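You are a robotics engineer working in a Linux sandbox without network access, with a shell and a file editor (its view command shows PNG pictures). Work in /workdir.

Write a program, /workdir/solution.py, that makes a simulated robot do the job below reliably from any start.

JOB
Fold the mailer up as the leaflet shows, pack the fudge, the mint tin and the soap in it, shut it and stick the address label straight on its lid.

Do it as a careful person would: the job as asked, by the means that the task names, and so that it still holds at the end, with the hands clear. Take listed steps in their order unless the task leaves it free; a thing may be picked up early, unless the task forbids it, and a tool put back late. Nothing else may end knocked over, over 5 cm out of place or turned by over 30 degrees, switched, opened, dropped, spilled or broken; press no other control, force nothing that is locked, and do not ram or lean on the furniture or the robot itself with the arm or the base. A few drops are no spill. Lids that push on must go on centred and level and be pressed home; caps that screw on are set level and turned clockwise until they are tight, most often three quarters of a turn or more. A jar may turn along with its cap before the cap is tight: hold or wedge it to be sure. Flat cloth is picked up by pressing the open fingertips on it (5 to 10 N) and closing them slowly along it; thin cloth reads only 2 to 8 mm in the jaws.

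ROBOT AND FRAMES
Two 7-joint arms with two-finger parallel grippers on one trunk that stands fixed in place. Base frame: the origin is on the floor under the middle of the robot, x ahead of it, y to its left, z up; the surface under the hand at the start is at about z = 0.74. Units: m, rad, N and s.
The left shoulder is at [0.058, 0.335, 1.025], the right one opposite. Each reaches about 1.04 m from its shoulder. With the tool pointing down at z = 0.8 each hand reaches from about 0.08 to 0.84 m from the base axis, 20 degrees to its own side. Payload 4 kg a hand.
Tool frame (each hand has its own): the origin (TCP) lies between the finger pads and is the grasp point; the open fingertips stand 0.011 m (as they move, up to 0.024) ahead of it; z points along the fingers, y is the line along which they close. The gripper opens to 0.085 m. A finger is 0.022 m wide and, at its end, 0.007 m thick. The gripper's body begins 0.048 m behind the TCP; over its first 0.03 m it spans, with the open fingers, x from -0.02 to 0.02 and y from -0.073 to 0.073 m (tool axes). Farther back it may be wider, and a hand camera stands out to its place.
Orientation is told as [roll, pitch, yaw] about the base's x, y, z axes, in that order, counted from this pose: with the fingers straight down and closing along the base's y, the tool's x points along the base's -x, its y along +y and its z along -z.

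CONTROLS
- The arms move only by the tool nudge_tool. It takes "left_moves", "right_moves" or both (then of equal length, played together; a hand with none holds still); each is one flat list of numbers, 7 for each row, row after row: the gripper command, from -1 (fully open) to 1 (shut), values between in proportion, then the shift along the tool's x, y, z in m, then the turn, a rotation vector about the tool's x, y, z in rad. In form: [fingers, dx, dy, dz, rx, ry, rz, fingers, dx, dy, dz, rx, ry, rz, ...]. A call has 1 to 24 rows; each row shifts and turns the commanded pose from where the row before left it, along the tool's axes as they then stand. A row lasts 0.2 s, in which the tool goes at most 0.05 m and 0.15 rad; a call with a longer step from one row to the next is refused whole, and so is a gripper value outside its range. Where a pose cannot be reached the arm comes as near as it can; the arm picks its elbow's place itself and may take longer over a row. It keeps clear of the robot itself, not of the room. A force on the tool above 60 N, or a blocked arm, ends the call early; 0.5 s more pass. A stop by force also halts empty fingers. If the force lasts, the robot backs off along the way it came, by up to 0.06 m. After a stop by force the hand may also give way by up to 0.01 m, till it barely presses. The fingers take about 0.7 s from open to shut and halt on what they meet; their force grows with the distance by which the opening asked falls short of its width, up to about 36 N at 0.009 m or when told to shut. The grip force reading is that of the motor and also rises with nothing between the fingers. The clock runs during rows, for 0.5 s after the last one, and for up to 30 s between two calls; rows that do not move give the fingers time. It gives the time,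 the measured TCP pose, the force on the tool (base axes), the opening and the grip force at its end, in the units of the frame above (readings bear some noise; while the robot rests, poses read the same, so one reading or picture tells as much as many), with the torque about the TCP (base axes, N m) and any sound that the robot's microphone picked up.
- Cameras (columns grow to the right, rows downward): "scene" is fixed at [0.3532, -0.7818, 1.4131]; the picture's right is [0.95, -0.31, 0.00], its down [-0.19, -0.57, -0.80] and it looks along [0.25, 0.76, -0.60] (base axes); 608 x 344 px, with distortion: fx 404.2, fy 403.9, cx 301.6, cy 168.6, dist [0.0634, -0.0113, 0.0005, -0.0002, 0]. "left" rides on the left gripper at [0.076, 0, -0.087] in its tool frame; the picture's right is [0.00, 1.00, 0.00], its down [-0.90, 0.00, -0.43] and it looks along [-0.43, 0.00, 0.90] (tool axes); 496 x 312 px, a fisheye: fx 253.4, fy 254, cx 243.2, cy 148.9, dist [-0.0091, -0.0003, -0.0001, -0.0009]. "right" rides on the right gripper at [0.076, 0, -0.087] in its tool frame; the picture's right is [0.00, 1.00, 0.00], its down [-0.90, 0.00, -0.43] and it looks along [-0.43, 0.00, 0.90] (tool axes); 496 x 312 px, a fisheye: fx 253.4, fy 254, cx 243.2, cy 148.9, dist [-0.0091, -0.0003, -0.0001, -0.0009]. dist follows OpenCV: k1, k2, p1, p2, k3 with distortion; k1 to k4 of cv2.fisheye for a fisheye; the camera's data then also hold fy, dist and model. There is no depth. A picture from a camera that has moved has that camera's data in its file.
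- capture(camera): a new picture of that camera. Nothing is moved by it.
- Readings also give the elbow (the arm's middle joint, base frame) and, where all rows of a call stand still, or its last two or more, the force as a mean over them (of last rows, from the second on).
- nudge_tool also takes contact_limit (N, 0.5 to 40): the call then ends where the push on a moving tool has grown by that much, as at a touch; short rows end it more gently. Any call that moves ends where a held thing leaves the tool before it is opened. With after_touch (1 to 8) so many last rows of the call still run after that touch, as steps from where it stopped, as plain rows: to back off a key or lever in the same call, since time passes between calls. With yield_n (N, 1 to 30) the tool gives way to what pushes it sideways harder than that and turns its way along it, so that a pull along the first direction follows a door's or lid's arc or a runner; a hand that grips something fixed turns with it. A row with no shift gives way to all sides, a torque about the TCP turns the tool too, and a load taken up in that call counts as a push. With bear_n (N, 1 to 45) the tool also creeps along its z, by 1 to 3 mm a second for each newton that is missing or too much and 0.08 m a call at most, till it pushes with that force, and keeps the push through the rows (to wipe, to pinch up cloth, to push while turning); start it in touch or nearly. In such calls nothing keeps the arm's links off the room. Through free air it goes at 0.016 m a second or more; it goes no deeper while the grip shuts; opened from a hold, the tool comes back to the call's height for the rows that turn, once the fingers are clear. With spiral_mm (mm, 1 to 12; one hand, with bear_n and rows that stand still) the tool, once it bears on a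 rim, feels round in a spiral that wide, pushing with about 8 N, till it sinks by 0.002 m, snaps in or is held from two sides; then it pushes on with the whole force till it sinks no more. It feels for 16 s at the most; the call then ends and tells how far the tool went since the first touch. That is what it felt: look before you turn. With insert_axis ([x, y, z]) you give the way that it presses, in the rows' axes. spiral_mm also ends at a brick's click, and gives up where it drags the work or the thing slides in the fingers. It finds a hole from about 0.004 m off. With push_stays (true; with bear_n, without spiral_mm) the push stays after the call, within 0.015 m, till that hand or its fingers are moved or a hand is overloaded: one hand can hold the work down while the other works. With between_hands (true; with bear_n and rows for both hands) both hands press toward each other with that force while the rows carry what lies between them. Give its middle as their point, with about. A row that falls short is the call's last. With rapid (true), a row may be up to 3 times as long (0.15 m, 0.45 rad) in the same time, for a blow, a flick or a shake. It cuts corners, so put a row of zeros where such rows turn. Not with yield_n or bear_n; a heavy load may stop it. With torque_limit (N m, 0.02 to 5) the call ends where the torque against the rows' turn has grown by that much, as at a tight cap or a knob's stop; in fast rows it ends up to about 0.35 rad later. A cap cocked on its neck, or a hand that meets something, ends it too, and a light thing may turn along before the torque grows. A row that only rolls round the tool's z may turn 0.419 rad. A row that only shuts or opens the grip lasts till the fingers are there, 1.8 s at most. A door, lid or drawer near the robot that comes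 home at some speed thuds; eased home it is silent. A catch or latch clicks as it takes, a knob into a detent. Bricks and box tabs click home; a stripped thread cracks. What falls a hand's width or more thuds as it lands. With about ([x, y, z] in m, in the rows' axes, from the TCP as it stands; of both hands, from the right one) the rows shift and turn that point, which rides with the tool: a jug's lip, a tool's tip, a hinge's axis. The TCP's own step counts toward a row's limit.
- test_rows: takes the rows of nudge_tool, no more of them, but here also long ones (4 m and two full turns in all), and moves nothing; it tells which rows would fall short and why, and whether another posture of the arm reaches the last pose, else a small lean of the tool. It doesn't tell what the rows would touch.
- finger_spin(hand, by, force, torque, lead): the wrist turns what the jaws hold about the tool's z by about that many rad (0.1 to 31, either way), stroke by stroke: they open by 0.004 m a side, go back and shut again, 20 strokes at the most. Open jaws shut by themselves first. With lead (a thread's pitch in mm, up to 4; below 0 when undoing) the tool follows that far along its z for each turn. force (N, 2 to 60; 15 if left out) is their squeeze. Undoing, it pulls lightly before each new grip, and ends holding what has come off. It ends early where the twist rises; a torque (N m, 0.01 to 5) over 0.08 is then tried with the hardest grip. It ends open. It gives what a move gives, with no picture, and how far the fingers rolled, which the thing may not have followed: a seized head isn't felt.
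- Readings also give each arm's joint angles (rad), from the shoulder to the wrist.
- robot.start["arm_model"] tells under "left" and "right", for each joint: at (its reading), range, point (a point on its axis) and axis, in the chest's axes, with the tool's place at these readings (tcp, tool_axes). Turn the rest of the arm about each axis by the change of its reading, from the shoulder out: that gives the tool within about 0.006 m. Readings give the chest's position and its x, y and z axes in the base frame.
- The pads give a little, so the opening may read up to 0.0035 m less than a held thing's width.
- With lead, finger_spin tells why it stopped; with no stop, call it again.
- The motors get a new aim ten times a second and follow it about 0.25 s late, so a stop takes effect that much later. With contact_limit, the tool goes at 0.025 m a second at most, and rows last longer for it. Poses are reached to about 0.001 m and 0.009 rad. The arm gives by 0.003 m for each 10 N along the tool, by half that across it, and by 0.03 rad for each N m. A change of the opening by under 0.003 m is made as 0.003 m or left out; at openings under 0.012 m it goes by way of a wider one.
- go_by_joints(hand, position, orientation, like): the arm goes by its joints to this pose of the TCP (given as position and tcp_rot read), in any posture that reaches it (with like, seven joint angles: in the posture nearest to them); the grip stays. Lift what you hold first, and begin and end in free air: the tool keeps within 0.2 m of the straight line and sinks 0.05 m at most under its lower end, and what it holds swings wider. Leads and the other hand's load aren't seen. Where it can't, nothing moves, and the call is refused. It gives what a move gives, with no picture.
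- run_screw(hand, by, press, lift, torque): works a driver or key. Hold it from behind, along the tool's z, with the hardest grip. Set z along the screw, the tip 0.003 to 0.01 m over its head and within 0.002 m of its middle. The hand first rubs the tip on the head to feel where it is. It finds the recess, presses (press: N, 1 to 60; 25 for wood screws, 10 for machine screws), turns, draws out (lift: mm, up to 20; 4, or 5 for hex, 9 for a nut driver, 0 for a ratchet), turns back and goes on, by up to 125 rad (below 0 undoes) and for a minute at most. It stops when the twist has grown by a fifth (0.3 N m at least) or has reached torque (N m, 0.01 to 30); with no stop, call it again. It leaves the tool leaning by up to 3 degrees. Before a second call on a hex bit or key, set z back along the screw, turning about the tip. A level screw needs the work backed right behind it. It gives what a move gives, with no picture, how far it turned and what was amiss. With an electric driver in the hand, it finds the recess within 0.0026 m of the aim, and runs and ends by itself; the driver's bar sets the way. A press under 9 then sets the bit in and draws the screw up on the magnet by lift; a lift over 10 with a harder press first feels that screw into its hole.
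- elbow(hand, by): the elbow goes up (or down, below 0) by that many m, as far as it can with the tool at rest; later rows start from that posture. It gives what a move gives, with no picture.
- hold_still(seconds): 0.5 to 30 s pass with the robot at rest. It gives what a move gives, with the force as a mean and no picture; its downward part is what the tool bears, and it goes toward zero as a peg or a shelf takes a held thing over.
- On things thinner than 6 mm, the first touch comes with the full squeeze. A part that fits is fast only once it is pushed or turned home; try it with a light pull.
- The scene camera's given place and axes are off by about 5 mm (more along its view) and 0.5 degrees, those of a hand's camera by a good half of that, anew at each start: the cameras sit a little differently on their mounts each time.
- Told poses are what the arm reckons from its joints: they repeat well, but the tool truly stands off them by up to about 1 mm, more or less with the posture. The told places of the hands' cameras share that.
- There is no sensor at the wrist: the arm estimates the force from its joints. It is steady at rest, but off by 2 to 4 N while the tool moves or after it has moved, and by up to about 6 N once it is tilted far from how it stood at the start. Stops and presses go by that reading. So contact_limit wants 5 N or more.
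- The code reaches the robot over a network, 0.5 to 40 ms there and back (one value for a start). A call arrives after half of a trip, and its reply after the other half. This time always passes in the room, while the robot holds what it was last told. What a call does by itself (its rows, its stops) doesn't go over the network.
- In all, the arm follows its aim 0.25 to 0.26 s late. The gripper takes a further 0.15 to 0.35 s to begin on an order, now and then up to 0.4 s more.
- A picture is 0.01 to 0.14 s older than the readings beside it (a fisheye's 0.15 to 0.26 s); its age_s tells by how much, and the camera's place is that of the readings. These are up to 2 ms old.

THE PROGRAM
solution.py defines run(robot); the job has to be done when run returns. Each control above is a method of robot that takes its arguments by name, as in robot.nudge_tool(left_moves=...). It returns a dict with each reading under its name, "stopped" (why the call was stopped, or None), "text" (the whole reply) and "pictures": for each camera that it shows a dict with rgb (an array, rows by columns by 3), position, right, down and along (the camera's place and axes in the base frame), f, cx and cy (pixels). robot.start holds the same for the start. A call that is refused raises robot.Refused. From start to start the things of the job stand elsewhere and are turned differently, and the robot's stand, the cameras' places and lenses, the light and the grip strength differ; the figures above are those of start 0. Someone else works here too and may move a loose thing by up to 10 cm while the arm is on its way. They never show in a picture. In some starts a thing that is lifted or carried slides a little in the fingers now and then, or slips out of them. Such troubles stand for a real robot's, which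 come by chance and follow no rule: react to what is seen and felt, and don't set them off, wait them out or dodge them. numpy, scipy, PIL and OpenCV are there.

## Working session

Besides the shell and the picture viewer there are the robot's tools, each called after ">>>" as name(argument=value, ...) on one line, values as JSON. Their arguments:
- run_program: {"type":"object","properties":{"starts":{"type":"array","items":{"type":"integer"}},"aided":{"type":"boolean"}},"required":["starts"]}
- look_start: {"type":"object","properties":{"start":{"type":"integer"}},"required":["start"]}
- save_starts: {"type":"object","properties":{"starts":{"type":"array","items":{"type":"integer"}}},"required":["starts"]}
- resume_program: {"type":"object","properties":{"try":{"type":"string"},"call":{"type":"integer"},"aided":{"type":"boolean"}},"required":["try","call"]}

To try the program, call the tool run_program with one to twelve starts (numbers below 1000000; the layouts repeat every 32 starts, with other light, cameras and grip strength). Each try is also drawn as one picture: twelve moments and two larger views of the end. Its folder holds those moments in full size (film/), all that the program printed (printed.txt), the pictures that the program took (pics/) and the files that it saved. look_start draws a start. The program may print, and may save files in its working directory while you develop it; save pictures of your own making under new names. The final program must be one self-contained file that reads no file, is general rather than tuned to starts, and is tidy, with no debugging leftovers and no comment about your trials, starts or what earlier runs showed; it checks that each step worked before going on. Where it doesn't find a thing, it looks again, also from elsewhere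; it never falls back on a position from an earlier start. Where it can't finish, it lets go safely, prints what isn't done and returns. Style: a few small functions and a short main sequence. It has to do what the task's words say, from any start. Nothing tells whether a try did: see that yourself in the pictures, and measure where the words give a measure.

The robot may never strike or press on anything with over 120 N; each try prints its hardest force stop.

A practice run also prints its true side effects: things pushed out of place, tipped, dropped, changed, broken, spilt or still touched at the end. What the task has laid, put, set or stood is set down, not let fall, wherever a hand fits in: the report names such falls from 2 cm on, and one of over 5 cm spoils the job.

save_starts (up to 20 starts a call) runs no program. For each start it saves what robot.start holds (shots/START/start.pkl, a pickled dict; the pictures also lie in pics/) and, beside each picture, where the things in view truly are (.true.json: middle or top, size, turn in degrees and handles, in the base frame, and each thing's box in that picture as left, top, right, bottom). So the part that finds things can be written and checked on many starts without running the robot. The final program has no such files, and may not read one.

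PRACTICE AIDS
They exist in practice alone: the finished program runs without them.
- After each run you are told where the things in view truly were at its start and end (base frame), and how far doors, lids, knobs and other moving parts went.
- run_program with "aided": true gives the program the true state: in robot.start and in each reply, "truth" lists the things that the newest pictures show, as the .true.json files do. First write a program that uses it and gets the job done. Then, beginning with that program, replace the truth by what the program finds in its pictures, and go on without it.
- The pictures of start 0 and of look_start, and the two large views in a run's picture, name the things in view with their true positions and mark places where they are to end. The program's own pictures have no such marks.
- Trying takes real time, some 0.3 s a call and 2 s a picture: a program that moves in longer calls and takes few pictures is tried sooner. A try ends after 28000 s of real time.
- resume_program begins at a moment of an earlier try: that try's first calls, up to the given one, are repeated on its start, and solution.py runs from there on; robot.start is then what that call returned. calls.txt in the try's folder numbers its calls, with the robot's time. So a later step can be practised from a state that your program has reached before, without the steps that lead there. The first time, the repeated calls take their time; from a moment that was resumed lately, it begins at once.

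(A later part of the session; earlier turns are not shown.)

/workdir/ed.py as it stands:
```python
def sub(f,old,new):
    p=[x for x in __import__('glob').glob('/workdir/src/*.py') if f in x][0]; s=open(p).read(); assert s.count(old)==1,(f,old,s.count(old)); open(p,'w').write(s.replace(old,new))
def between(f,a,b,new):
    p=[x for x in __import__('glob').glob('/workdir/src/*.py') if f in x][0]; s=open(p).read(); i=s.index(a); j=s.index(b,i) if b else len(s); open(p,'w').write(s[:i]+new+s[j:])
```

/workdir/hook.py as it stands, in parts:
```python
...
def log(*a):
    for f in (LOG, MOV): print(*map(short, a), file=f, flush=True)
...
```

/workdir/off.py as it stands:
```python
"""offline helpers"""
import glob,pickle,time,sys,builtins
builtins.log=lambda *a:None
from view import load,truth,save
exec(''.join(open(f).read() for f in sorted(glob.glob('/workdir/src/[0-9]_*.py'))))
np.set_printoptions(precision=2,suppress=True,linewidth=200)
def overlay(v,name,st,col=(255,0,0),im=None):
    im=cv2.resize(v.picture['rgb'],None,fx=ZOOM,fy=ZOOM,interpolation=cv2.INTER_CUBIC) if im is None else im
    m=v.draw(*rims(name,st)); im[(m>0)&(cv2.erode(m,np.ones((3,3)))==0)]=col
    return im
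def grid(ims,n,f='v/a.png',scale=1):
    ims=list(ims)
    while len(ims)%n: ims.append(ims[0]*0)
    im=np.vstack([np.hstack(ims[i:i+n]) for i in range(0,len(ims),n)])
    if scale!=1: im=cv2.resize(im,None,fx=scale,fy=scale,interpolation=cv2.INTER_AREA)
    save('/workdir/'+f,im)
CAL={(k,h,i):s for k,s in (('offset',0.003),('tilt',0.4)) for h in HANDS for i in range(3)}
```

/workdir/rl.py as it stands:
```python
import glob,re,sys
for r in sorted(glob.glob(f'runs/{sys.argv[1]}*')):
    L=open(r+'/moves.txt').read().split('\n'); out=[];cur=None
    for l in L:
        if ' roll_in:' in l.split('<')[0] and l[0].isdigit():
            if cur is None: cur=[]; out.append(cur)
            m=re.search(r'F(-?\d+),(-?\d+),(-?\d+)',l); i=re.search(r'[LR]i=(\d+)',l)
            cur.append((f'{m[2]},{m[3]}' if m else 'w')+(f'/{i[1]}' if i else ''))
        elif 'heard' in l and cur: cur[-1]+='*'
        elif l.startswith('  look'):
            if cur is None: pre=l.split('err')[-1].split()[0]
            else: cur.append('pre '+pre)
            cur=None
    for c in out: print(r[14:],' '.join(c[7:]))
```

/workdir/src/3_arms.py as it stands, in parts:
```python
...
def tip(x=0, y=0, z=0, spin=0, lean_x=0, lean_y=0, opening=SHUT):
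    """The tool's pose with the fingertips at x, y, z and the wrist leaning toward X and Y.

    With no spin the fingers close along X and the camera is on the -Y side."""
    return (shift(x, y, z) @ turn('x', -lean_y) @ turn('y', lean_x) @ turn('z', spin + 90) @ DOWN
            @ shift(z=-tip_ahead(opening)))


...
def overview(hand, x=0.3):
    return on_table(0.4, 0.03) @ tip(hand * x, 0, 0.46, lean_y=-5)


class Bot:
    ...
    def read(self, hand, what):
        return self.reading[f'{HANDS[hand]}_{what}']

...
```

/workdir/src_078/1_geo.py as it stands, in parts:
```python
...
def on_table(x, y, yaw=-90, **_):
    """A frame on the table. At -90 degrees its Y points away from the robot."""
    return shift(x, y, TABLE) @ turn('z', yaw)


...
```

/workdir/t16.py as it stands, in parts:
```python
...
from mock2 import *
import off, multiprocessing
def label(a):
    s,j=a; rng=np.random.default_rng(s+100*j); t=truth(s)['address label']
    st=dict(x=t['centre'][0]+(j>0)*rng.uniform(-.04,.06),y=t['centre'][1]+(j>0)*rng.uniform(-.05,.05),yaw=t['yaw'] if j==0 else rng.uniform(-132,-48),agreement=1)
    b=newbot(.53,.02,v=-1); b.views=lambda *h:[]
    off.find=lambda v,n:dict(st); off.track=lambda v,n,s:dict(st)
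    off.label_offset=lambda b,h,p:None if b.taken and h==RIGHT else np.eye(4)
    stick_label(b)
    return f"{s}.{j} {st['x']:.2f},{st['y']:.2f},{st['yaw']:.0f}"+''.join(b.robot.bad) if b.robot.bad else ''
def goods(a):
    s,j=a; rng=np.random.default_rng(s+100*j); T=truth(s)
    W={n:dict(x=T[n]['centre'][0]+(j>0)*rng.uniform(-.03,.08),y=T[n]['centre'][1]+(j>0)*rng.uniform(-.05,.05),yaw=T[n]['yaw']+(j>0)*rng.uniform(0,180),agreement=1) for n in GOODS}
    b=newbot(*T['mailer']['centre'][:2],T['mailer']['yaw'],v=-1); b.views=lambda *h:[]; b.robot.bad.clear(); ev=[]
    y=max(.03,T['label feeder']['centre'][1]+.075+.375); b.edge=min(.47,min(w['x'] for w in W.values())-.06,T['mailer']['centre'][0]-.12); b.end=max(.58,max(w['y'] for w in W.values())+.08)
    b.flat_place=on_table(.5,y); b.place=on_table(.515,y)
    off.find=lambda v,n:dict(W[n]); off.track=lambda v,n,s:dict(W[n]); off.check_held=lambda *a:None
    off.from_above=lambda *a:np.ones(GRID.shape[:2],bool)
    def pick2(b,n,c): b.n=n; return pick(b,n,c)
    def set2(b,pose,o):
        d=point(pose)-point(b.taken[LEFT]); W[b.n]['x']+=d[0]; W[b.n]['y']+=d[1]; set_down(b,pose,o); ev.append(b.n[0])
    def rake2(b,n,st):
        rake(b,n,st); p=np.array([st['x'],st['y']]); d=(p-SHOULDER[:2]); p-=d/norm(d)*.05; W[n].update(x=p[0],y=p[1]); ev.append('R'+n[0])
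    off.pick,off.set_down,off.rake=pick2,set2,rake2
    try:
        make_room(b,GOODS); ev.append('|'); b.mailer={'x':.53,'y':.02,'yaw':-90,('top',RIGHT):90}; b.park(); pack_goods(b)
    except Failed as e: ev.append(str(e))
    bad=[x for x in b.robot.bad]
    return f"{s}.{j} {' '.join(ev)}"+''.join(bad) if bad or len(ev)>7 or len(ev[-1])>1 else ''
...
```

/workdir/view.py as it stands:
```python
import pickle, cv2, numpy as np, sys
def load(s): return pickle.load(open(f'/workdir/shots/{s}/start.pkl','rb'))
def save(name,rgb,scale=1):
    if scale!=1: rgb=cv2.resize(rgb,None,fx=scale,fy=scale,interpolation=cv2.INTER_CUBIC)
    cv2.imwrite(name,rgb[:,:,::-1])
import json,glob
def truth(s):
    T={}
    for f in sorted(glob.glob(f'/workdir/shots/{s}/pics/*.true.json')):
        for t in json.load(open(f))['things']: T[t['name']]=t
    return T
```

```bash
cd /workdir && sed -i "s/^import off, multiprocessing/import off, multiprocessing; off.TR={}/; s/T\['label feeder'\]\['centre'\]\[1\]+.075+.375/max(point(on_table(*T['address label']['centre'][:2],T['address label']['yaw']), x, y)[1] for x in (-0.06, 0.06) for y in (-0.026, 0.092))+.375/" t16.py; time python3 t16.py label 3; time python3 t16.py goods 3
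```

```text
2.0 0.49,-0.42,-105 J4 right J4 right J4 right J4 right J4 right J4 right
8.0 0.44,-0.33,-78 J4 right J4 right
18.0 0.52,-0.36,-90 J4 right J4 right
3.1 0.47,-0.41,-117 J4 right
7.1 0.53,-0.32,-90 J4 right J4 right
13.1 0.47,-0.48,-120 J4 right J4 right J4 right J4 right J4 right
27.1 0.45,-0.33,-107 J4 right J4 right J4 right J4 right J4 right
28.1 0.51,-0.40,-96 J4 right J4 right
1.2 0.49,-0.32,-91 J4 right J4 right J4 right J4 right J4 right J4 right J4 right
2.2 0.49,-0.43,-63 SHORT right 5mm 0.03
13.2 0.52,-0.43,-98 J4 right J4 right
16.2 0.49,-0.37,-102 J4 right J4 right J4 right J4 right J4 right
24.2 0.44,-0.32,-80 J4 right J4 right
4.0 f s there is no room for the mint tin
7.0 s there is no room for the mint tin
9.0 m s there is no room for the fudge
10.0 m s there is no room for the fudge
11.0 Rf there is no room for the fudge
12.0 there is no room for the fudge
16.0 s m | m s f SHORT left 1mm 0.00 J6 left
17.0 f s there is no room for the mint tin
25.0 there is no room for the fudge
27.0 m f | m s f SHORT left 2mm 0.02 J3 left J3 left SHORT left 2mm 0.02 J3 left SHORT left 19mm 0.08 J3 left SHORT left 19mm 0.08 J3 left SHORT left 19mm 0.08 J1 left J1 left J1 left J1 left J1 left J1 left J1 left
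29.0 s there is no room for the mint tin
31.0 there is no room for the fudge
5.1 m there is no room for the soap
7.1 s there is no room for the mint tin
8.1 f m there is no room for the soap
9.1 s there is no room for the fudge
10.1 s there is no room for the fudge
11.1 Rf Rf Rf there is no room for the fudge
12.1 Rf there is no room for the fudge
15.1 s f | m s f J6 left
17.1 s there is no room for the mint tin
20.1 s Rf there is no room for the fudge
24.1 m f there is no room for the soap
27.1 s m f | m s f SHORT left 1mm 0.00
29.1 there is no room for the mint tin
31.1 Rm there is no room for the mint tin
3.2 m | m s f SHORT left 2mm 0.02 J3 left J3 left SHORT left 2mm 0.02 J3 left SHORT left 19mm 0.08 J3 left SHORT left 19mm 0.08 J3 left SHORT left 19mm 0.08 J1 left SHORT left 14mm 0.08 J1 left SHORT left 15mm 0.08 J1 left SHORT left 15mm 0.08 J1 left SHORT le
4.2 f s there is no room for the mint tin
5.2 s there is no room for the mint tin
10.2 s there is no room for the fudge
11.2 m Rf Rf Rf there is no room for the fudge
12.2 m there is no room for the fudge
15.2 s m Rf f | m s f
17.2 m there is no room for the soap
18.2 s m there is no room for the fudge
20.2 f s there is no room for the mint tin
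22.2 m Rf f Rs Rs s | m s f
23.2 m there is no room for the fudge
24.2 m there is no room for the soap
25.2 f m there is no room for the soap
29.2 s there is no room for the mint tin
31.2 there is no room for the fudge
real	1m2.476s
user	2m1.124s
sys	0m0.185s

real	1m20.623s
user	2m35.223s
sys	0m1.208s
```

```bash
cd /workdir && for d in runs/0[5-7]*; do n=${d##*start}; p=$(grep -m1 "   plan" $d/log.txt 2>/dev/null); [ -n "$p" ] && echo "$((n%32)) $p $(grep -c 'put_aside.*set_down\|set_down:[0-9]*<put_aside' $d/moves.txt)"; done | sort -n -s -k1,1 | awk '{a[$1]=$0} END{for(i=0;i<32;i++) print a[i]}'; python3 -c "
from view import *
for s in (11,27): print({k:(v['centre'],v.get('size')) for k,v in truth(s).items() if 'mailer' not in k})"
```

```text
0    plan [ 408.   636.   569.2 -357.6   30. ] 6
1    plan [ 360.  732.  574. -233.  142.] 2
2    plan [ 360.   636.   558.  -356.3   30. ] 4
3    plan [ 308.   636.   446.3 -320.5   54.5] 4
4    plan [ 408.   688.   554.4 -252.6  122.4] 6
5    plan [ 408.   736.   559.7 -240.6  134.4] 4
6    plan [ 408.   636.   620.1 -366.    30. ] 4
7    plan [ 408.   736.   680.5 -247.7  127.3] 4
8    plan [ 308.   684.   486.3 -255.8  119.2] 6
9    plan [ 408.   692.   551.9 -287.2   87.8] 6
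10    plan [ 460.   736.   666.  -269.9  105.1] 6
11    plan [ 460.   788.   674.  -213.7  161.3] 2
12    plan [ 412.   696.   594.  -324.3   50.7] 2
13    plan [ 360.   584.   562.1 -384.    30. ] 6
14    plan [ 408.   636.   593.1 -366.8   30. ] 4
15    plan [ 408.   636.   582.2 -369.    30. ] 4
16    plan [ 360.   636.   554.5 -307.6   67.4] 4
17    plan [ 356.   736.   586.  -238.8  136.2] 6
18    plan [ 360.   688.   566.  -298.9   76.1] 6
19    plan [ 460.  584.  642. -352.   30.] 6
20    plan [ 408.   684.   721.1 -281.    94. ] 4
21    plan [ 308.  684.  526. -328.   47.] 6
22    plan [ 408.   596.   724.8 -292.6   82.4] 16
23    plan [ 360.   736.   558.2 -275.4   99.6] 6
24    plan [ 356.   736.   649.3 -228.3  146.7] 4
25    plan [ 360.   784.   558.8 -220.2  154.8] 6
26    plan [ 360.   636.   559.6 -348.5   30. ] 6
27    plan [ 308.   736.   450.4 -234.3  140.7] 4
28    plan [ 412.   636.   566.9 -336.8   38.2] 6
29    plan [ 360.   740.   574.1 -182.5  192.5] 6

31    plan [ 408.   740.   580.9 -182.9  192.1] 6
{'fudge': ([0.822, 0.453, 0.748], [0.11, 0.054, 0.016]), 'mint tin': ([0.713, 0.578, 0.748], [0.08, 0.048, 0.016]), 'soap': ([0.59, 0.565, 0.748], [0.074, 0.046, 0.016]), 'address label': ([0.621, -0.279, 0.816], [0.076, 0.1, 0.0])}
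{'fudge': ([0.661, 0.299, 0.748], [0.11, 0.054, 0.016]), 'mint tin': ([0.513, 0.459, 0.748], [0.08, 0.048, 0.016]), 'soap': ([0.376, 0.459, 0.748], [0.074, 0.046, 0.016]), 'address label': ([0.487, -0.3, 0.816], [0.076, 0.1, 0.0])}
```

```bash
cd /workdir && python3 - <<'E'
s=open('t16.py').read()
s=s.replace("    b.flat_place=on_table(.5,y); b.place=on_table(.515,y)\n","""    b.edge,b.end,room,_,y=PL.get(s,PL[14]); b.flat_place=on_table(min(max(0.49, b.edge + 0.07), room),y,-91.5+50*y); b.place=on_table(.515,y,-91.5+50*y)
""").replace("def label(a):","""PL={}
for f in sorted(glob.glob('runs/0[5-9]*/log.txt')):
    m=re.search(r'plan \\[(.*)\\]',open(f).read())
    if m and len(m[1].split())==5: PL[int(f.split('start')[1].split('/')[0])%32]=np.array(m[1].split(),float)/1000
def label(a):""")
open('t16.py','w').write(s)
E
time python3 t16.py goods 4
```

```text
2.0 s m | m s f SHORT left 2mm 0.02 J3 left J3 left SHORT left 2mm 0.02 J3 left SHORT left 19mm 0.08 J3 left SHORT left 19mm 0.08 J3 left SHORT left 19mm 0.08 J1 left
16.0 s m | m s f SHORT left 1mm 0.00 J6 left
27.0 m f | m s f SHORT left 2mm 0.02 J3 left J3 left SHORT left 2mm 0.02 J3 left SHORT left 19mm 0.08 J3 left SHORT left 19mm 0.08 J3 left SHORT left 19mm 0.08 J1 left J1 left J1 left J1 left J1 left J1 left
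11.1 Rf Rf Rf f | m s f
15.1 s f | m s f J6 left
20.1 s Rf f m | m s f
3.2 m | m s f SHORT left 2mm 0.02 J3 left J3 left SHORT left 2mm 0.02 J3 left SHORT left 19mm 0.08 J3 left SHORT left 19mm 0.08 J3 left SHORT left 19mm 0.08 J1 left SHORT left 14mm 0.08 J1 left SHORT left 15mm 0.08 J1 left SHORT left 15mm 0.08 J1 left SHORT le
11.2 m Rf Rf Rf f | m s f
15.2 s m Rf f | m s f
22.2 m Rf f Rs Rs s | m s f
11.3 Rf Rf Rf f | m s f
22.3 f m Rs s | m s f
26.3 m s | m s f SHORT left 2mm 0.02 J3 left J3 left SHORT left 2mm 0.02 J3 left SHORT left 19mm 0.08 J3 left SHORT left 19mm 0.08 J3 left SHORT left 19mm 0.08 J1 left J1 left J1 left J1 left J1 left J1 left J1 left
real	2m14.683s
user	4m20.814s
sys	0m1.772s
```

```bash
cd /workdir && cat > t17.py <<'E'
import t16,sys
nb=t16.newbot
t16.newbot=lambda *a,v=0:nb(*a,v=1)
print(getattr(t16,sys.argv[1])((int(sys.argv[2]),int(sys.argv[3])))[:100])
E
python3 t17.py goods 27 0 | grep -v " r\[" | cut -c1-110 | sed -n 22,62p; echo; python3 - <<'E'
import glob,re,numpy as np
# joint extremes per function in real runs
from collections import defaultdict
from view import load
R=np.array(load(0)['arm_model']['left']['range']); print(R.T)
D=defaultdict(list)
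for f in glob.glob('runs/078*/moves.txt')+glob.glob('runs/065*/moves.txt'):
    for l in open(f):
        for m in re.finditer(r' ([lr]):e\S+ F\S+ w\S+ g\S+ J(\S+)',l):
            q=np.array(m[2].split(','),float); g=np.abs(R-q[:,None]).min(1)
            if g.min()<0.25: D[(l.split()[1].split(':')[0],m[1],int(g.argmin()+1))].append((round(g.min(),2),f.split('/')[1]))
for k,v in sorted(D.items()): print(k,len(set(x[1] for x in v)),min(v))
E
```

```text
set_down+1  l[-0.3  1.1 -0.4  1.   0.4  1.1  0.2]
set_down+3  l[-0.3  1.1 -0.5  1.   0.5  1.1  0.2]
put_aside+15  l[-0.4  1.  -0.5  0.9  0.4  1.3  0.2]
make_room+3  l[-1.2  0.3 -1.6  1.2  0.3  1.8  2.8]
make_room+3  l[-1.2  0.3 -1.6  1.2  0.3  1.8  2.8]
locate+3  l[-1.2  0.3 -1.6  1.2  0.3  1.8  2.8]
pick+7  l[-0.5  0.8 -0.5  1.4  0.7  1.2  0.9]
pick+7  l[-0.5  0.9 -0.5  1.5  0.8  1.1  0.8]
pick+11  l[-0.5  0.9 -0.5  1.5  0.8  1.1  0.8]
pick+12  l[-0.4  0.9 -0.5  1.5  0.8  1.   0.8]
squeeze+4  l[-0.4  0.9 -0.5  1.5  0.8  1.   0.8]
pick+15  l[-0.4  0.9 -0.5  1.5  0.8  1.   0.8]
pack+6  l[-0.5  0.6 -0.9  2.1  1.1  0.6  2. ]
pack+11  l[ 0.3  0.9 -0.7  1.7  1.2  0.8  1.5]
set_down+1  l[ 0.3  0.9 -0.7  1.7  1.2  0.8  1.5]
set_down+3  l[ 0.3  0.9 -0.7  1.7  1.2  0.8  1.5]
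pack+13  l[ 0.2  0.7 -0.8  1.7  1.   0.9  1.7]
pack+15  l[-0.6  0.5 -1.   2.   0.8  0.7  2.3]
make_room+3  l[-1.2  0.2 -1.5  1.2  0.2  1.8  2.9]
locate+3  l[-1.2  0.2 -1.5  1.2  0.2  1.8  2.9]
pick+7  l[-2.4 -0.6 -1.9  2.1 -0.5  0.8  2.2]
pick+7  l[-2.6 -0.8 -2.1  2.2 -0.7  0.5  2.3]
pick+11  l[-2.6 -0.8 -2.2  2.2 -0.7  0.5  2.3]
pick+12  l[-2.7 -0.8 -2.3  2.2 -0.8  0.4  2.4]
squeeze+4  l[-2.7 -0.8 -2.3  2.2 -0.8  0.4  2.4]
pick+15  l[-2.6 -0.8 -2.2  2.2 -0.7  0.5  2.4]
pack+6  SHORT left 2mm 0.02 J3 left l[-3.  -0.4 -3.1  2.1  0.   0.3  3.1]
pack+11  J3 left l[-2.2 -0.8 -2.7  1.7 -0.3  0.5  2.7]
set_down+1  l[-2.2 -0.8 -2.7  1.7 -0.3  0.4  2.7]
set_down+3  l[-2.2 -0.8 -2.7  1.7 -0.3  0.4  2.8]
pack+13  l[-2.1 -0.6 -2.5  1.7 -0.2  0.7  2.7]
pack+15  SHORT left 2mm 0.02 J3 left l[-3.  -0.3 -3.1  2.1  0.   0.5  3.1]
make_room+3  SHORT left 19mm 0.08 J3 left l[-3.  -0.  -3.1  1.3  0.1  1.7  3.1]
locate+3  SHORT left 19mm 0.08 J3 left l[-3.  -0.  -3.1  1.3  0.1  1.7  3.1]
pick+7  SHORT left 19mm 0.08 J1 left l[-3.  -1.  -2.1  1.2 -1.   1.3  1.1]
pick+7  J1 left l[-3.  -1.1 -2.2  1.3 -1.1  1.1  1.2]
pick+11  J1 left l[-3.  -1.1 -2.2  1.3 -1.1  1.1  1.2]
pick+12  J1 left l[-3.  -1.1 -2.2  1.3 -1.1  1.1  1.2]
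squeeze+4  J1 left l[-3.  -1.1 -2.2  1.3 -1.1  1.1  1.2]
pick+15  J1 left l[-3.  -1.1 -2.2  1.3 -1.1  1.1  1.2]
pack+6  l[-2.7 -0.7 -2.2  1.8 -0.9  1.1  2.4]

[[-3.05433 -2.19911 -3.05433  0.03491 -3.05433 -2.04204 -3.05433]
 [ 3.05433  2.19911  3.05433  2.53073  3.05433  2.04204  3.05433]]
('calibrate', 'l', 6) 2 (np.float64(0.24), '078_start118')
('calibrate', 'l', 7) 23 (np.float64(0.05), '065_start102')
('calibrate', 'r', 6) 4 (np.float64(0.24), '065_start109')
('calibrate', 'r', 7) 23 (np.float64(0.05), '065_start102')
('fold_ears', 'l', 4) 22 (np.float64(0.23), '065_start102')
('fold_ears', 'l', 7) 10 (np.float64(0.15), '065_start103')
('fold_ears', 'r', 4) 13 (np.float64(0.23), '065_start102')
('fold_ears', 'r', 7) 12 (np.float64(0.05), '078_start125')
('fold_flap', 'l', 2) 22 (np.float64(0.0), '065_start102')
('fold_wing', 'l', 4) 7 (np.float64(0.23), '065_start102')
('fold_wing', 'l', 7) 13 (np.float64(0.15), '065_start103')
('fold_wing', 'r', 7) 21 (np.float64(0.05), '065_start104')
('home', 'l', 6) 1 (np.float64(0.24), '078_start118')
('home', 'l', 7) 23 (np.float64(0.05), '065_start102')
('home', 'r', 6) 2 (np.float64(0.24), '065_start109')
('home', 'r', 7) 22 (np.float64(0.05), '065_start103')
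('lay_label', 'r', 4) 6 (np.float64(0.13), '065_start104')
('locate', 'l', 6) 23 (np.float64(0.04), '065_start106')
('locate', 'l', 7) 23 (np.float64(0.05), '065_start102')
('locate', 'r', 6) 22 (np.float64(0.04), '078_start115')
('look', 'l', 6) 2 (np.float64(0.24), '065_start97')
('look', 'l', 7) 14 (np.float64(0.05), '065_start107')
('look', 'r', 7) 22 (np.float64(0.05), '065_start102')
('make_room', 'l', 6) 23 (np.float64(0.04), '065_start107')
('make_room', 'l', 7) 22 (np.float64(0.05), '065_start102')
('park', 'l', 7) 1 (np.float64(0.15), '078_start125')
('peel_label', 'r', 4) 15 (np.float64(0.03), '065_start98')
('pick', 'l', 4) 4 (np.float64(0.23), '065_start104')
('pick', 'l', 6) 2 (np.float64(0.04), '065_start112')
('pick', 'l', 7) 2 (np.float64(0.05), '065_start112')
('raise_wall', 'l', 4) 23 (np.float64(0.03), '065_start104')
('raise_wall', 'l', 6) 2 (np.float64(0.24), '065_start106')
('reach_label', 'r', 4) 16 (np.float64(0.03), '065_start98')
('reach_label', 'r', 7) 2 (np.float64(0.05), '065_start110')
('roll_in', 'l', 2) 1 (np.float64(0.2), '065_start97')
('roll_in', 'l', 7) 9 (np.float64(0.15), '065_start106')
('roll_in', 'r', 7) 1 (np.float64(0.15), '078_start123')
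('slide', 'l', 4) 8 (np.float64(0.13), '065_start97')
('slide', 'r', 4) 1 (np.float64(0.23), '065_start99')
('squeeze', 'l', 4) 4 (np.float64(0.23), '065_start104')
('squeeze', 'l', 7) 1 (np.float64(0.05), '065_start112')
('stick_label', 'r', 4) 7 (np.float64(0.03), '065_start104')
('withdraw', 'l', 6) 14 (np.float64(0.04), '078_start115')
('withdraw', 'l', 7) 10 (np.float64(0.05), '065_start104')
('withdraw', 'r', 6) 23 (np.float64(0.14), '065_start102')
('withdraw', 'r', 7) 1 (np.float64(0.15), '078_start118')
```

```bash
cd /workdir && python3 - <<'E'
import glob,re,numpy as np
for f in sorted(glob.glob('runs/078*/moves.txt')+glob.glob('runs/065*/moves.txt')+glob.glob('runs/062*/moves.txt')):
    Q=[]
    for l in open(f):
        m=re.search(r' l:e\S+ F\S+ w\S+ g\S+ J(\S+)',l)
        if m and re.match(r'\d+ (pick|locate|make_room|pack|put_aside)',l): Q.append((np.array(m[1].split(','),float),l.split()[0]+' '+l.split()[1]))
    if Q:
        a=min(Q,key=lambda q:q[0][1]); b=min(Q,key=lambda q:q[0][0]); print(f[5:17],a[0],a[1][:12],b[0],b[1][:12])
E
```

```text
062_start100 [-1.2  0.1 -1.4  1.3  0.2  1.8  3. ] 40 make_room [-1.2  0.1 -1.4  1.3  0.2  1.8  3. ] 40 make_room
062_start101 [-1.1  0.2 -1.4  1.2  0.2  1.8  3. ] 20 make_room [-1.2  0.2 -1.4  1.2  0.2  1.8  3. ] 40 make_room
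062_start103 [-1.1  0.1 -1.2  1.2  0.1  1.8  3. ] 21 make_room [-1.2  0.2 -1.4  1.2  0.2  1.8  2.9] 62 make_room
062_start104 [-1.   0.1 -1.1  1.2  0.1  1.8  3.1] 21 make_room [-1.4  0.4 -1.6  1.2  0.4  1.8  3.1] 27 locate:46
062_start105 [-1.   0.1 -1.2  1.2  0.1  1.8  3. ] 21 make_room [-1.2  0.2 -1.4  1.2  0.2  1.8  2.9] 61 make_room
062_start106 [-1.   0.1 -1.1  1.3  0.1  1.8  3.1] 8 locate:465 [-1.4  0.4 -1.6  1.2  0.4  1.9  3.1] 11 locate:46
062_start108 [-1.1  0.1 -1.3  1.2  0.2  1.8  3. ] 21 make_room [-1.2  0.2 -1.4  1.2  0.2  1.8  3. ] 41 make_room
062_start109 [-1.1  0.1 -1.3  1.2  0.2  1.8  3. ] 20 make_room [-1.1  0.1 -1.3  1.2  0.2  1.8  3. ] 20 make_room
062_start110 [-1.1  0.1 -1.2  1.2  0.1  1.8  3. ] 20 make_room [-1.3  0.6 -1.9  1.2  0.6  2.   2.8] 366 locate:4
062_start120 [-1.1  0.2 -1.3  1.2  0.2  1.8  3. ] 21 make_room [-1.4  0.4 -1.6  1.2  0.4  1.9  3. ] 47 locate:46
062_start97/ [-1.   0.1 -1.1  1.2  0.1  1.8  3. ] 21 make_room [-1.1  0.1 -1.3  1.2  0.1  1.8  3. ] 41 make_room
062_start99/ [-1.   0.1 -1.1  1.2  0.1  1.8  3.1] 20 make_room [-1.3  0.6 -1.9  1.2  0.6  2.   2.8] 370 locate:4
065_start102 [-1.   0.1 -1.1  1.2  0.1  1.8  3. ] 20 make_room [-1.1  0.2 -1.4  1.2  0.2  1.8  2.9] 60 make_room
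065_start103 [-1.   0.1 -1.2  1.2  0.1  1.8  3. ] 21 make_room [-1.2  0.2 -1.4  1.2  0.2  1.8  3. ] 62 make_room
065_start104 [-1.   0.1 -1.1  1.2  0.1  1.8  3. ] 21 make_room [-1.2  0.2 -1.5  1.2  0.3  1.8  2.9] 61 make_room
065_start106 [-1.   0.1 -1.2  1.2  0.1  1.8  3. ] 21 make_room [-1.2  0.2 -1.4  1.2  0.2  1.8  3. ] 62 make_room
065_start107 [-1.1  0.2 -1.5  1.2  0.3  1.8  2.9] 21 make_room [-1.2  0.2 -1.5  1.2  0.3  1.8  2.9] 24 locate:46
065_start109 [-1.1  0.1 -1.2  1.2  0.1  1.8  3. ] 20 make_room [-1.1  0.1 -1.2  1.2  0.1  1.8  3. ] 20 make_room
065_start110 [-1.1  0.1 -1.2  1.2  0.1  1.8  3. ] 20 make_room [-1.2  0.2 -1.4  1.2  0.2  1.8  3. ] 58 make_room
065_start111 [-1.   0.1 -1.1  1.2  0.1  1.8  3.1] 20 make_room [-1.1  0.1 -1.2  1.3  0.1  1.8  3. ] 61 make_room
065_start112 [-1.   0.1 -1.1  1.2  0.1  1.8  3. ] 20 make_room [-1.1  0.5 -1.9  1.2  0.6  1.9  2.5] 365 make_roo
065_start97/ [-0.9  0.1 -1.   1.2  0.1  1.8  3.1] 21 make_room [-1.1  0.1 -1.3  1.2  0.1  1.8  3. ] 41 make_room
065_start98/ [-1.2  0.2 -1.5  1.2  0.2  1.8  2.9] 20 make_room [-1.2  0.2 -1.5  1.2  0.2  1.8  2.9] 20 make_room
065_start99/ [-1.   0.1 -1.1  1.2  0.1  1.8  3.1] 20 make_room [-1.1  0.1 -1.2  1.2  0.1  1.8  3. ] 60 make_room
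078_start113 [-1.   0.1 -1.2  1.2  0.1  1.8  3. ] 21 make_room [-1.2  0.2 -1.4  1.2  0.2  1.8  2.9] 61 make_room
078_start114 [-1.   0.1 -1.1  1.2  0.1  1.8  3.1] 21 make_room [-1.1  0.1 -1.2  1.2  0.1  1.8  3. ] 41 make_room
078_start115 [-1.1  0.1 -1.2  1.2  0.1  1.8  3. ] 20 make_room [-1.2  0.3 -1.6  1.2  0.3  1.8  2.8] 354 make_roo
078_start116 [-1.   0.1 -1.1  1.2  0.1  1.8  3. ] 20 make_room [-1.1  0.5 -1.9  1.3  0.6  1.9  2.5] 376 make_roo
078_start117 [-1.1  0.1 -1.3  1.2  0.2  1.8  3. ] 20 make_room [-1.2  0.2 -1.4  1.2  0.2  1.8  3. ] 40 make_room
078_start118 [-1.1  0.3 -1.6  1.2  0.4  1.8  2.8] 20 make_room [-1.3  0.5 -1.7  1.2  0.5  1.9  3. ] 131 locate:4
078_start119 [-0.9  0.1 -1.   1.2  0.1  1.8  3.1] 21 make_room [-1.1  0.1 -1.2  1.2  0.1  1.8  3.1] 61 make_room
078_start121 [-1.2  0.3 -1.6  1.2  0.3  1.8  2.8] 21 make_room [-1.2  0.3 -1.6  1.2  0.3  1.8  2.8] 21 make_room
078_start122 [-1.2  0.2 -1.5  1.2  0.2  1.8  2.9] 20 make_room [-1.2  0.2 -1.5  1.2  0.2  1.8  2.9] 20 make_room
078_start123 [-1.1  0.2 -1.4  1.2  0.2  1.8  2.9] 21 make_room [-1.2  0.2 -1.4  1.2  0.2  1.8  2.9] 41 make_room
078_start124 [-1.1  0.1 -1.3  1.2  0.1  1.8  3. ] 20 make_room [-1.2  0.2 -1.5  1.2  0.3  1.8  2.9] 60 make_room
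078_start125 [-1.1  0.2 -1.4  1.2  0.2  1.8  3. ] 21 make_room [-1.3  1.  -1.4  1.8  1.3  1.1  2.2] 384 pick:564
```

```bash
cd /workdir && python3 - <<'E'
from ed import *
sub('3_', "on_table(0.4, 0.03) @ tip(hand * x", "on_table(0.43, 0.03) @ tip(hand * x")
E
time python3 t16.py goods 4; python3 rl.py 078; grep -h "best\|>>" runs/078_start1{13,14,16,17,19,21,22,23,24,25}/log.txt | sed 's/>> [0-9]* //' | cut -c1-150 | sort | uniq -c | sort -rn | head -40
```

```text
16.0 s m | m s f SHORT left 1mm 0.00 J6 left
3.1 m | m s f SHORT left 2mm 0.01
11.1 Rf Rf Rf f | m s f
15.1 s f | m s f J6 left
20.1 s Rf f m | m s f
11.2 m Rf Rf Rf f | m s f
15.2 s m Rf f | m s f
22.2 m Rf f Rs Rs s | m s f
11.3 Rf Rf Rf f | m s f
22.3 f m Rs s | m s f
113 -1,-2/122 w/120 -6,2/123 -7,0/122 -7,16/107 -7,20/99* -6,26/98 -5,32/93 -4,37/92 -3,44/91 -2,50/90 w/89 -3,-1/90 -1,1 1,1 pre -2.7,1.0,-0.0
113 0,2/122 w/120 3,2/124 7,0/92 3,10/116 3,14/110 3,19/99* 3,22/99 1,26/93 -0,30/92 -2,36/89 -3,41/87 -4,44/86 -5,48/92 w/86 2,-3/86 -0,0/93 -0,-0 pre -0.9,-0.3,0.3
114 -2,-1/121 w/120 -4,-2/123 -6,-1/123 -5,13/108 -5,18/99* -4,23/96 -3,28/92 -2,34/89 -2,39/88 -0,45/88 -0,51/87 w/86 -1,-3/87 -1,-3/87 -0,-2 pre 0.5,-1.2,0.4
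114 1,-1/122 w/120 3,0/124 7,-0/123 4,13/89 4,16/100* 4,21/89 3,25/93 2,30/92 1,36/89 0,39/87 -1,45/86 -2,50 w/89 2,-1/86 -1,0/89 -0,-1 pre 0.1,-1.2,-0.4
115 3,-1/121 w/120 -1,-1/124 -4,-0/124 -2,13/109 -1,17/98* -0,22/97 -0,26/91 1,33/88 0,37/86 1,43/86 2,49 w/86 1,-1/86 2,-1/86 0,0 pre -1.2,-2.2,0.3
115 3,-1/122 w/120 4,1/124 9,1/123 5,13/88 5,16/106 4,21/100* 3,25/98 2,30/93 2,35/90 2,40/88 0,46/86 -1,52/86 w/88 2,-1/86 2,1/89 0,0 pre 0.3,-0.6,0.1
116 -1,1/121 w/120 -4,0/124 -8,-0/124 -6,16/103 -5,19/99* -5,24/93 -4,30/91 -3,36/87 -2,41/86 -1,47 w -1,-0/87 -1,0 -1,-0 pre 0.2,-2.5,-0.4
116 2,-1/121 w/120 3,2/124 6,0/124 2,14/88 3,17/88 4,20/99* 2,25 1,28/93 0,33/91 -1,38/88 -1,42/86 -2,48/86 w/89 -0,-1/86 -2,1/89 -2,1 pre 0.7,-0.0,0.1
117 -1,-1/122 w/120 -3,1/124 -6,1/124 -6,15/113 -5,19/99* -5,24/99 -5,28/91 -4,33/89 -4,39/86 -1,46/86 w -2,-2/86 -0,0 -1,-1 pre -1.4,0.0,0.6
117 2,0/123 w/120 5,3/124 9,4/123 6,17/111 7,21/100* 6,25/100 5,32/93 5,35/91 4,41/88 3,46/86 1,52/86 w/89 4,-1/86 3,2/89 2,1 pre -0.4,-1.6,-0.5
119 -2,-0/126 w/120 -4,0/123 -8,0 -5,13/106 -5,20/99* -4,24/92 -4,30/90 -4,34/88 -3,40/87 -2,46/86 -1,53/86 w/86 -1,-2/86 -2,-1 -1,-2 pre 0.2,-1.6,-0.6
119 0,-3/124 w/120 3,2/124 6,-1/123 4,14/88 5,16/103 4,21/100* 3,25/96 1,30/93 0,34/90 -1,40/88 -1,43/86 -3,49/86 w/86 1,-2/86 -1,-0/88 -1,-1 pre 0.6,-0.8,-0.1
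121 -1,1/121 w/120 -3,0/123 -6,1/122 -5,16/103 -5,21/100* -4,26/97 -4,33/93 -3,38/92 -2,44/91 -1,51/91 w/89 -1,-0/90 0,0/90 0,1 pre -1.3,0.4,-0.6
121 5,-1/122 w/121 6,1/124 10,1/92 7,10/119 5,14/116 7,17/100 6,20/100* 4,25/96 3,29/93 2,34/90 1,37/88 1,42/86 -1,47/86 w/92 5,-3/86 1,0/92 2,0 pre -0.8,-0.3,-0.3
122 -1,-1/121 w/120 -3,2/123 -6,1/123 -4,17/108 -4,19/99* -2,25/99 -2,30/92 -2,35/90 -0,41/89 1,47/89 w/88 -2,-0/89 0,1/89 0,0 pre -1.1,1.5,0.5
122 3,-2/122 w/120 4,0/124 7,0/123 6,15/109 5,19/100* 5,24/100 4,28/93 3,33/91 2,38/88 2,43/86 0,50/86 w/86 4,-1/86 1,0 2,-0 pre -0.0,-0.2,-0.6
123 -2,0/122 w/120 -5,1/123 -8,1/123 -6,17/104 -6,23/100* -6,27/95 -5,31/92 -4,38/89 -3,44/86 -2,51/86 w -2,-0/86 -1,0/86 -0,1 pre -1.0,0.0,-0.4
123 2,-1/123 w/120 2,-0/124 6,-1/89 3,12/89 3,15/113 3,18/100* 2,22/99 1,26/93 -0,30/92 -0,34/89 -2,39/87 -3,44/86 -4,49 w/89 1,-5/86 -1,-4/89 -1,-2 pre 0.1,-1.1,-0.1
124 -1,-4/121 w/120 -2,-2/124 -6,-1/124 -5,11/103 -4,16/99* -3,21/96 -3,26/91 -2,31/88 -1,37/86 -0,42 1,48/86 w -2,-3/87 -1,-3/87 -4,-2 pre -0.6,-1.2,0.2
124 2,-1/121 w/120 4,1/124 7,-1/124 5,12/111 5,15/102 4,22/100* 4,25/93 3,30/92 2,36/89 1,41/86 -0,47/86 w/89 1,-0/87 0,-0/89 1,0 pre 0.6,-0.3,0.1
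125 -5,1/121 w/121 -5,2/123 -9,2/123 -8,17/102 -7,21/100* -6,27/96 -6,32/92 -4,39/89 -4,46/88 -3,50/88 w/87 -2,-2/88 0,0 -1,-1 pre -1.7,0.4,-0.2
125 2,-1/122 w/121 6,0/124 8,0/89 5,10/118 4,14/116 5,15/105 3,21/100* 2,25/99 0,28/92 1,31/91 -1,36/88 -2,41/86 -4,45/86 w/90 4,-3/86 -0,-1/90 0,2 pre 1.3,-0.6,-0.6
     20    roll_in:838 heard: click, click
     19    press_label:1103 stopped in row 4 (left hand): the held thing left the tool; the commanded pose is now the measured one
     10    shut_lid:1003 stopped in row 3 (right hand): the held thing left the tool; the commanded pose is now the measured one
     10    fold_ears:749 stopped in row 3 (left hand): the held thing left the tool; the commanded pose is now the measured one
      7    fold_ears:749 stopped in row 3 (right hand): the held thing left the tool; the commanded pose is now the measured one
      5    best [0.8]
      5    best [0.83]
      3    press_label:1103 stopped in row 3 (left hand): the held thing left the tool; the commanded pose is now the measured one
      3    best [0.89]
      3    best [0.86]
      3    best [0.81]
      3    best [0.79]
      2    pack:907 stopped in row 5 (left hand): the held thing left the tool; the commanded pose is now the measured one
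      2    best [0.84]
      2    best [0.78]
      2    best [0.4]
      2    best [0.35]
      1    pack:907 stopped in row 8 (left hand): the held thing left the tool; the commanded pose is now the measured one
      1    pack:907 stopped in row 6 (left hand): the held thing left the tool; the commanded pose is now the measured one
      1    best [0.9, 0.9]
      1    best [0.89, 0.9]
      1    best [0.88]
      1    best [0.86, 0.84]
      1    best [0.85]
      1    best [0.82, 0.83]
      1    best [0.8, 0.81]
      1    best [0.7]
      1    best [0.77]
      1    best [0.76]
      1    best [0.74]
      1    best [0.64]
      1    best [0.44]
      1    best [0.41]
      1    best [0.38]
      1    best [0.33]
      1    best [0.32]
      1    best [0.12]
      1    best [0.0]
real	2m11.430s
user	4m16.290s
sys	0m1.804s
```

```bash
cd /workdir && sed -n 907p solution.py; for f in $(grep -l "pack:907 stopped" runs/078*/moves.txt); do echo $f; grep -B4 -A5 "pack:907 stopped" $f | sed 's/ J[-0-9.,]*//g' | cut -c1-210; done
```

```text
        bot.go(LEFT, beside, up(beside, 0.075), step=0.025)
runs/078_start113/moves.txt
404 squeeze:550<pick:570 t707 l:e-0,0,-0 F2,1,-1 w46 g17
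   squeeze soap 2 16.6
405 pick:572<pack:906 t708 l:e0,0,0 F1,1,-0 w46 g18
406 pack:907<<genexpr>:850 t709 l:e-56,131,-75 F1,1,0 w44 g0
   >> 406 pack:907 stopped in row 5 (left hand): the held thing left the tool; the commanded pose is now the measured one
407 pack:914<<genexpr>:850 t711 l:e-0,-0,-0 F1,0,-1 w44 g0
408 pack:915<<genexpr>:850 t712
410 pack:916<<genexpr>:850 t714 l:e0,-1,1 F1,-1,-1 w44 g0
   inside 0 154
411 make_room:605<pack:903 t716 l:e-0,-0,-0 F2,1,-1 w44 g0
runs/078_start114/moves.txt
398 squeeze:550<pick:570 t735 l:e-0,0,0 F1,-2,0 w48 g17
   squeeze mint tin 2 16.9
399 pick:572<pack:906 t736 l:e0,1,0 F1,-2,-1 w48 g16
400 pack:907<<genexpr>:850 t737 l:e51,86,-75 F-0,-0,-0 w46 g0
   >> 400 pack:907 stopped in row 5 (left hand): the held thing left the tool; the commanded pose is now the measured one
401 pack:914<<genexpr>:850 t738 l:e0,-1,1 F-0,-1,-1 w46 g0
402 pack:915<<genexpr>:850 t739
404 pack:916<<genexpr>:850 t741 l:e-0,-0,0 F-0,-0,-2 w46 g0
   inside 0 2014
405 make_room:605<pack:903 t743 l:e0,-1,-0 F1,-1,-1 w46 g0
runs/078_start121/moves.txt
384 squeeze:550<pick:570 t688 l:e-1,-0,-1 F-1,-0,0 w48 g19
   squeeze mint tin 2 18.9
385 pick:572<pack:906 t689 l:e-0,-1,-2 F-1,0,-1 w48 g19
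386 pack:907<<genexpr>:850 t690 l:e143,150,-76 F-1,-0,-0 w46 g0
   >> 386 pack:907 stopped in row 6 (left hand): the held thing left the tool; the commanded pose is now the measured one
387 pack:914<<genexpr>:850 t692 l:e-0,0,0 F-1,1,-1 w46 g0
388 pack:915<<genexpr>:850 t693
390 pack:916<<genexpr>:850 t695 l:e-0,0,-0 F-1,1,0 w46 g0
   inside 0 261
391 make_room:605<pack:903 t698 l:e-1,0,1 F-1,-0,-0 w46 g0
--
405 squeeze:550<pick:570 t714 l:e1,1,0 F-1,-1,1 w48 g18
   squeeze mint tin 2 18.5
406 pick:572<pack:906 t715 l:e0,0,1 F-1,-0,0 w48 g18
407 pack:907<<genexpr>:850 t717 l:e56,59,-74 F-1,0,-1 w46 g0
   >> 407 pack:907 stopped in row 8 (left hand): the held thing left the tool; the commanded pose is now the measured one
408 pack:914<<genexpr>:850 t718 l:e-0,-0,0 F-0,2,-1 w46 g0
409 pack:915<<genexpr>:850 t719
411 pack:916<<genexpr>:850 t721 l:e-1,-0,-0 F-0,3,-0 w46 g0
   inside 0 2287
412 make_room:605<pack:903 t723 l:e-1,1,-0 F-0,1,1 w46 g0
```

```bash
cd /workdir; ./mk2 final; python3 -m pyflakes solution.py 2>&1 | head; awk 'length>125' solution.py | wc -l; ./mk2
```

```text
1170 lines
python3.13: No module named pyflakes
2
1256 lines
```

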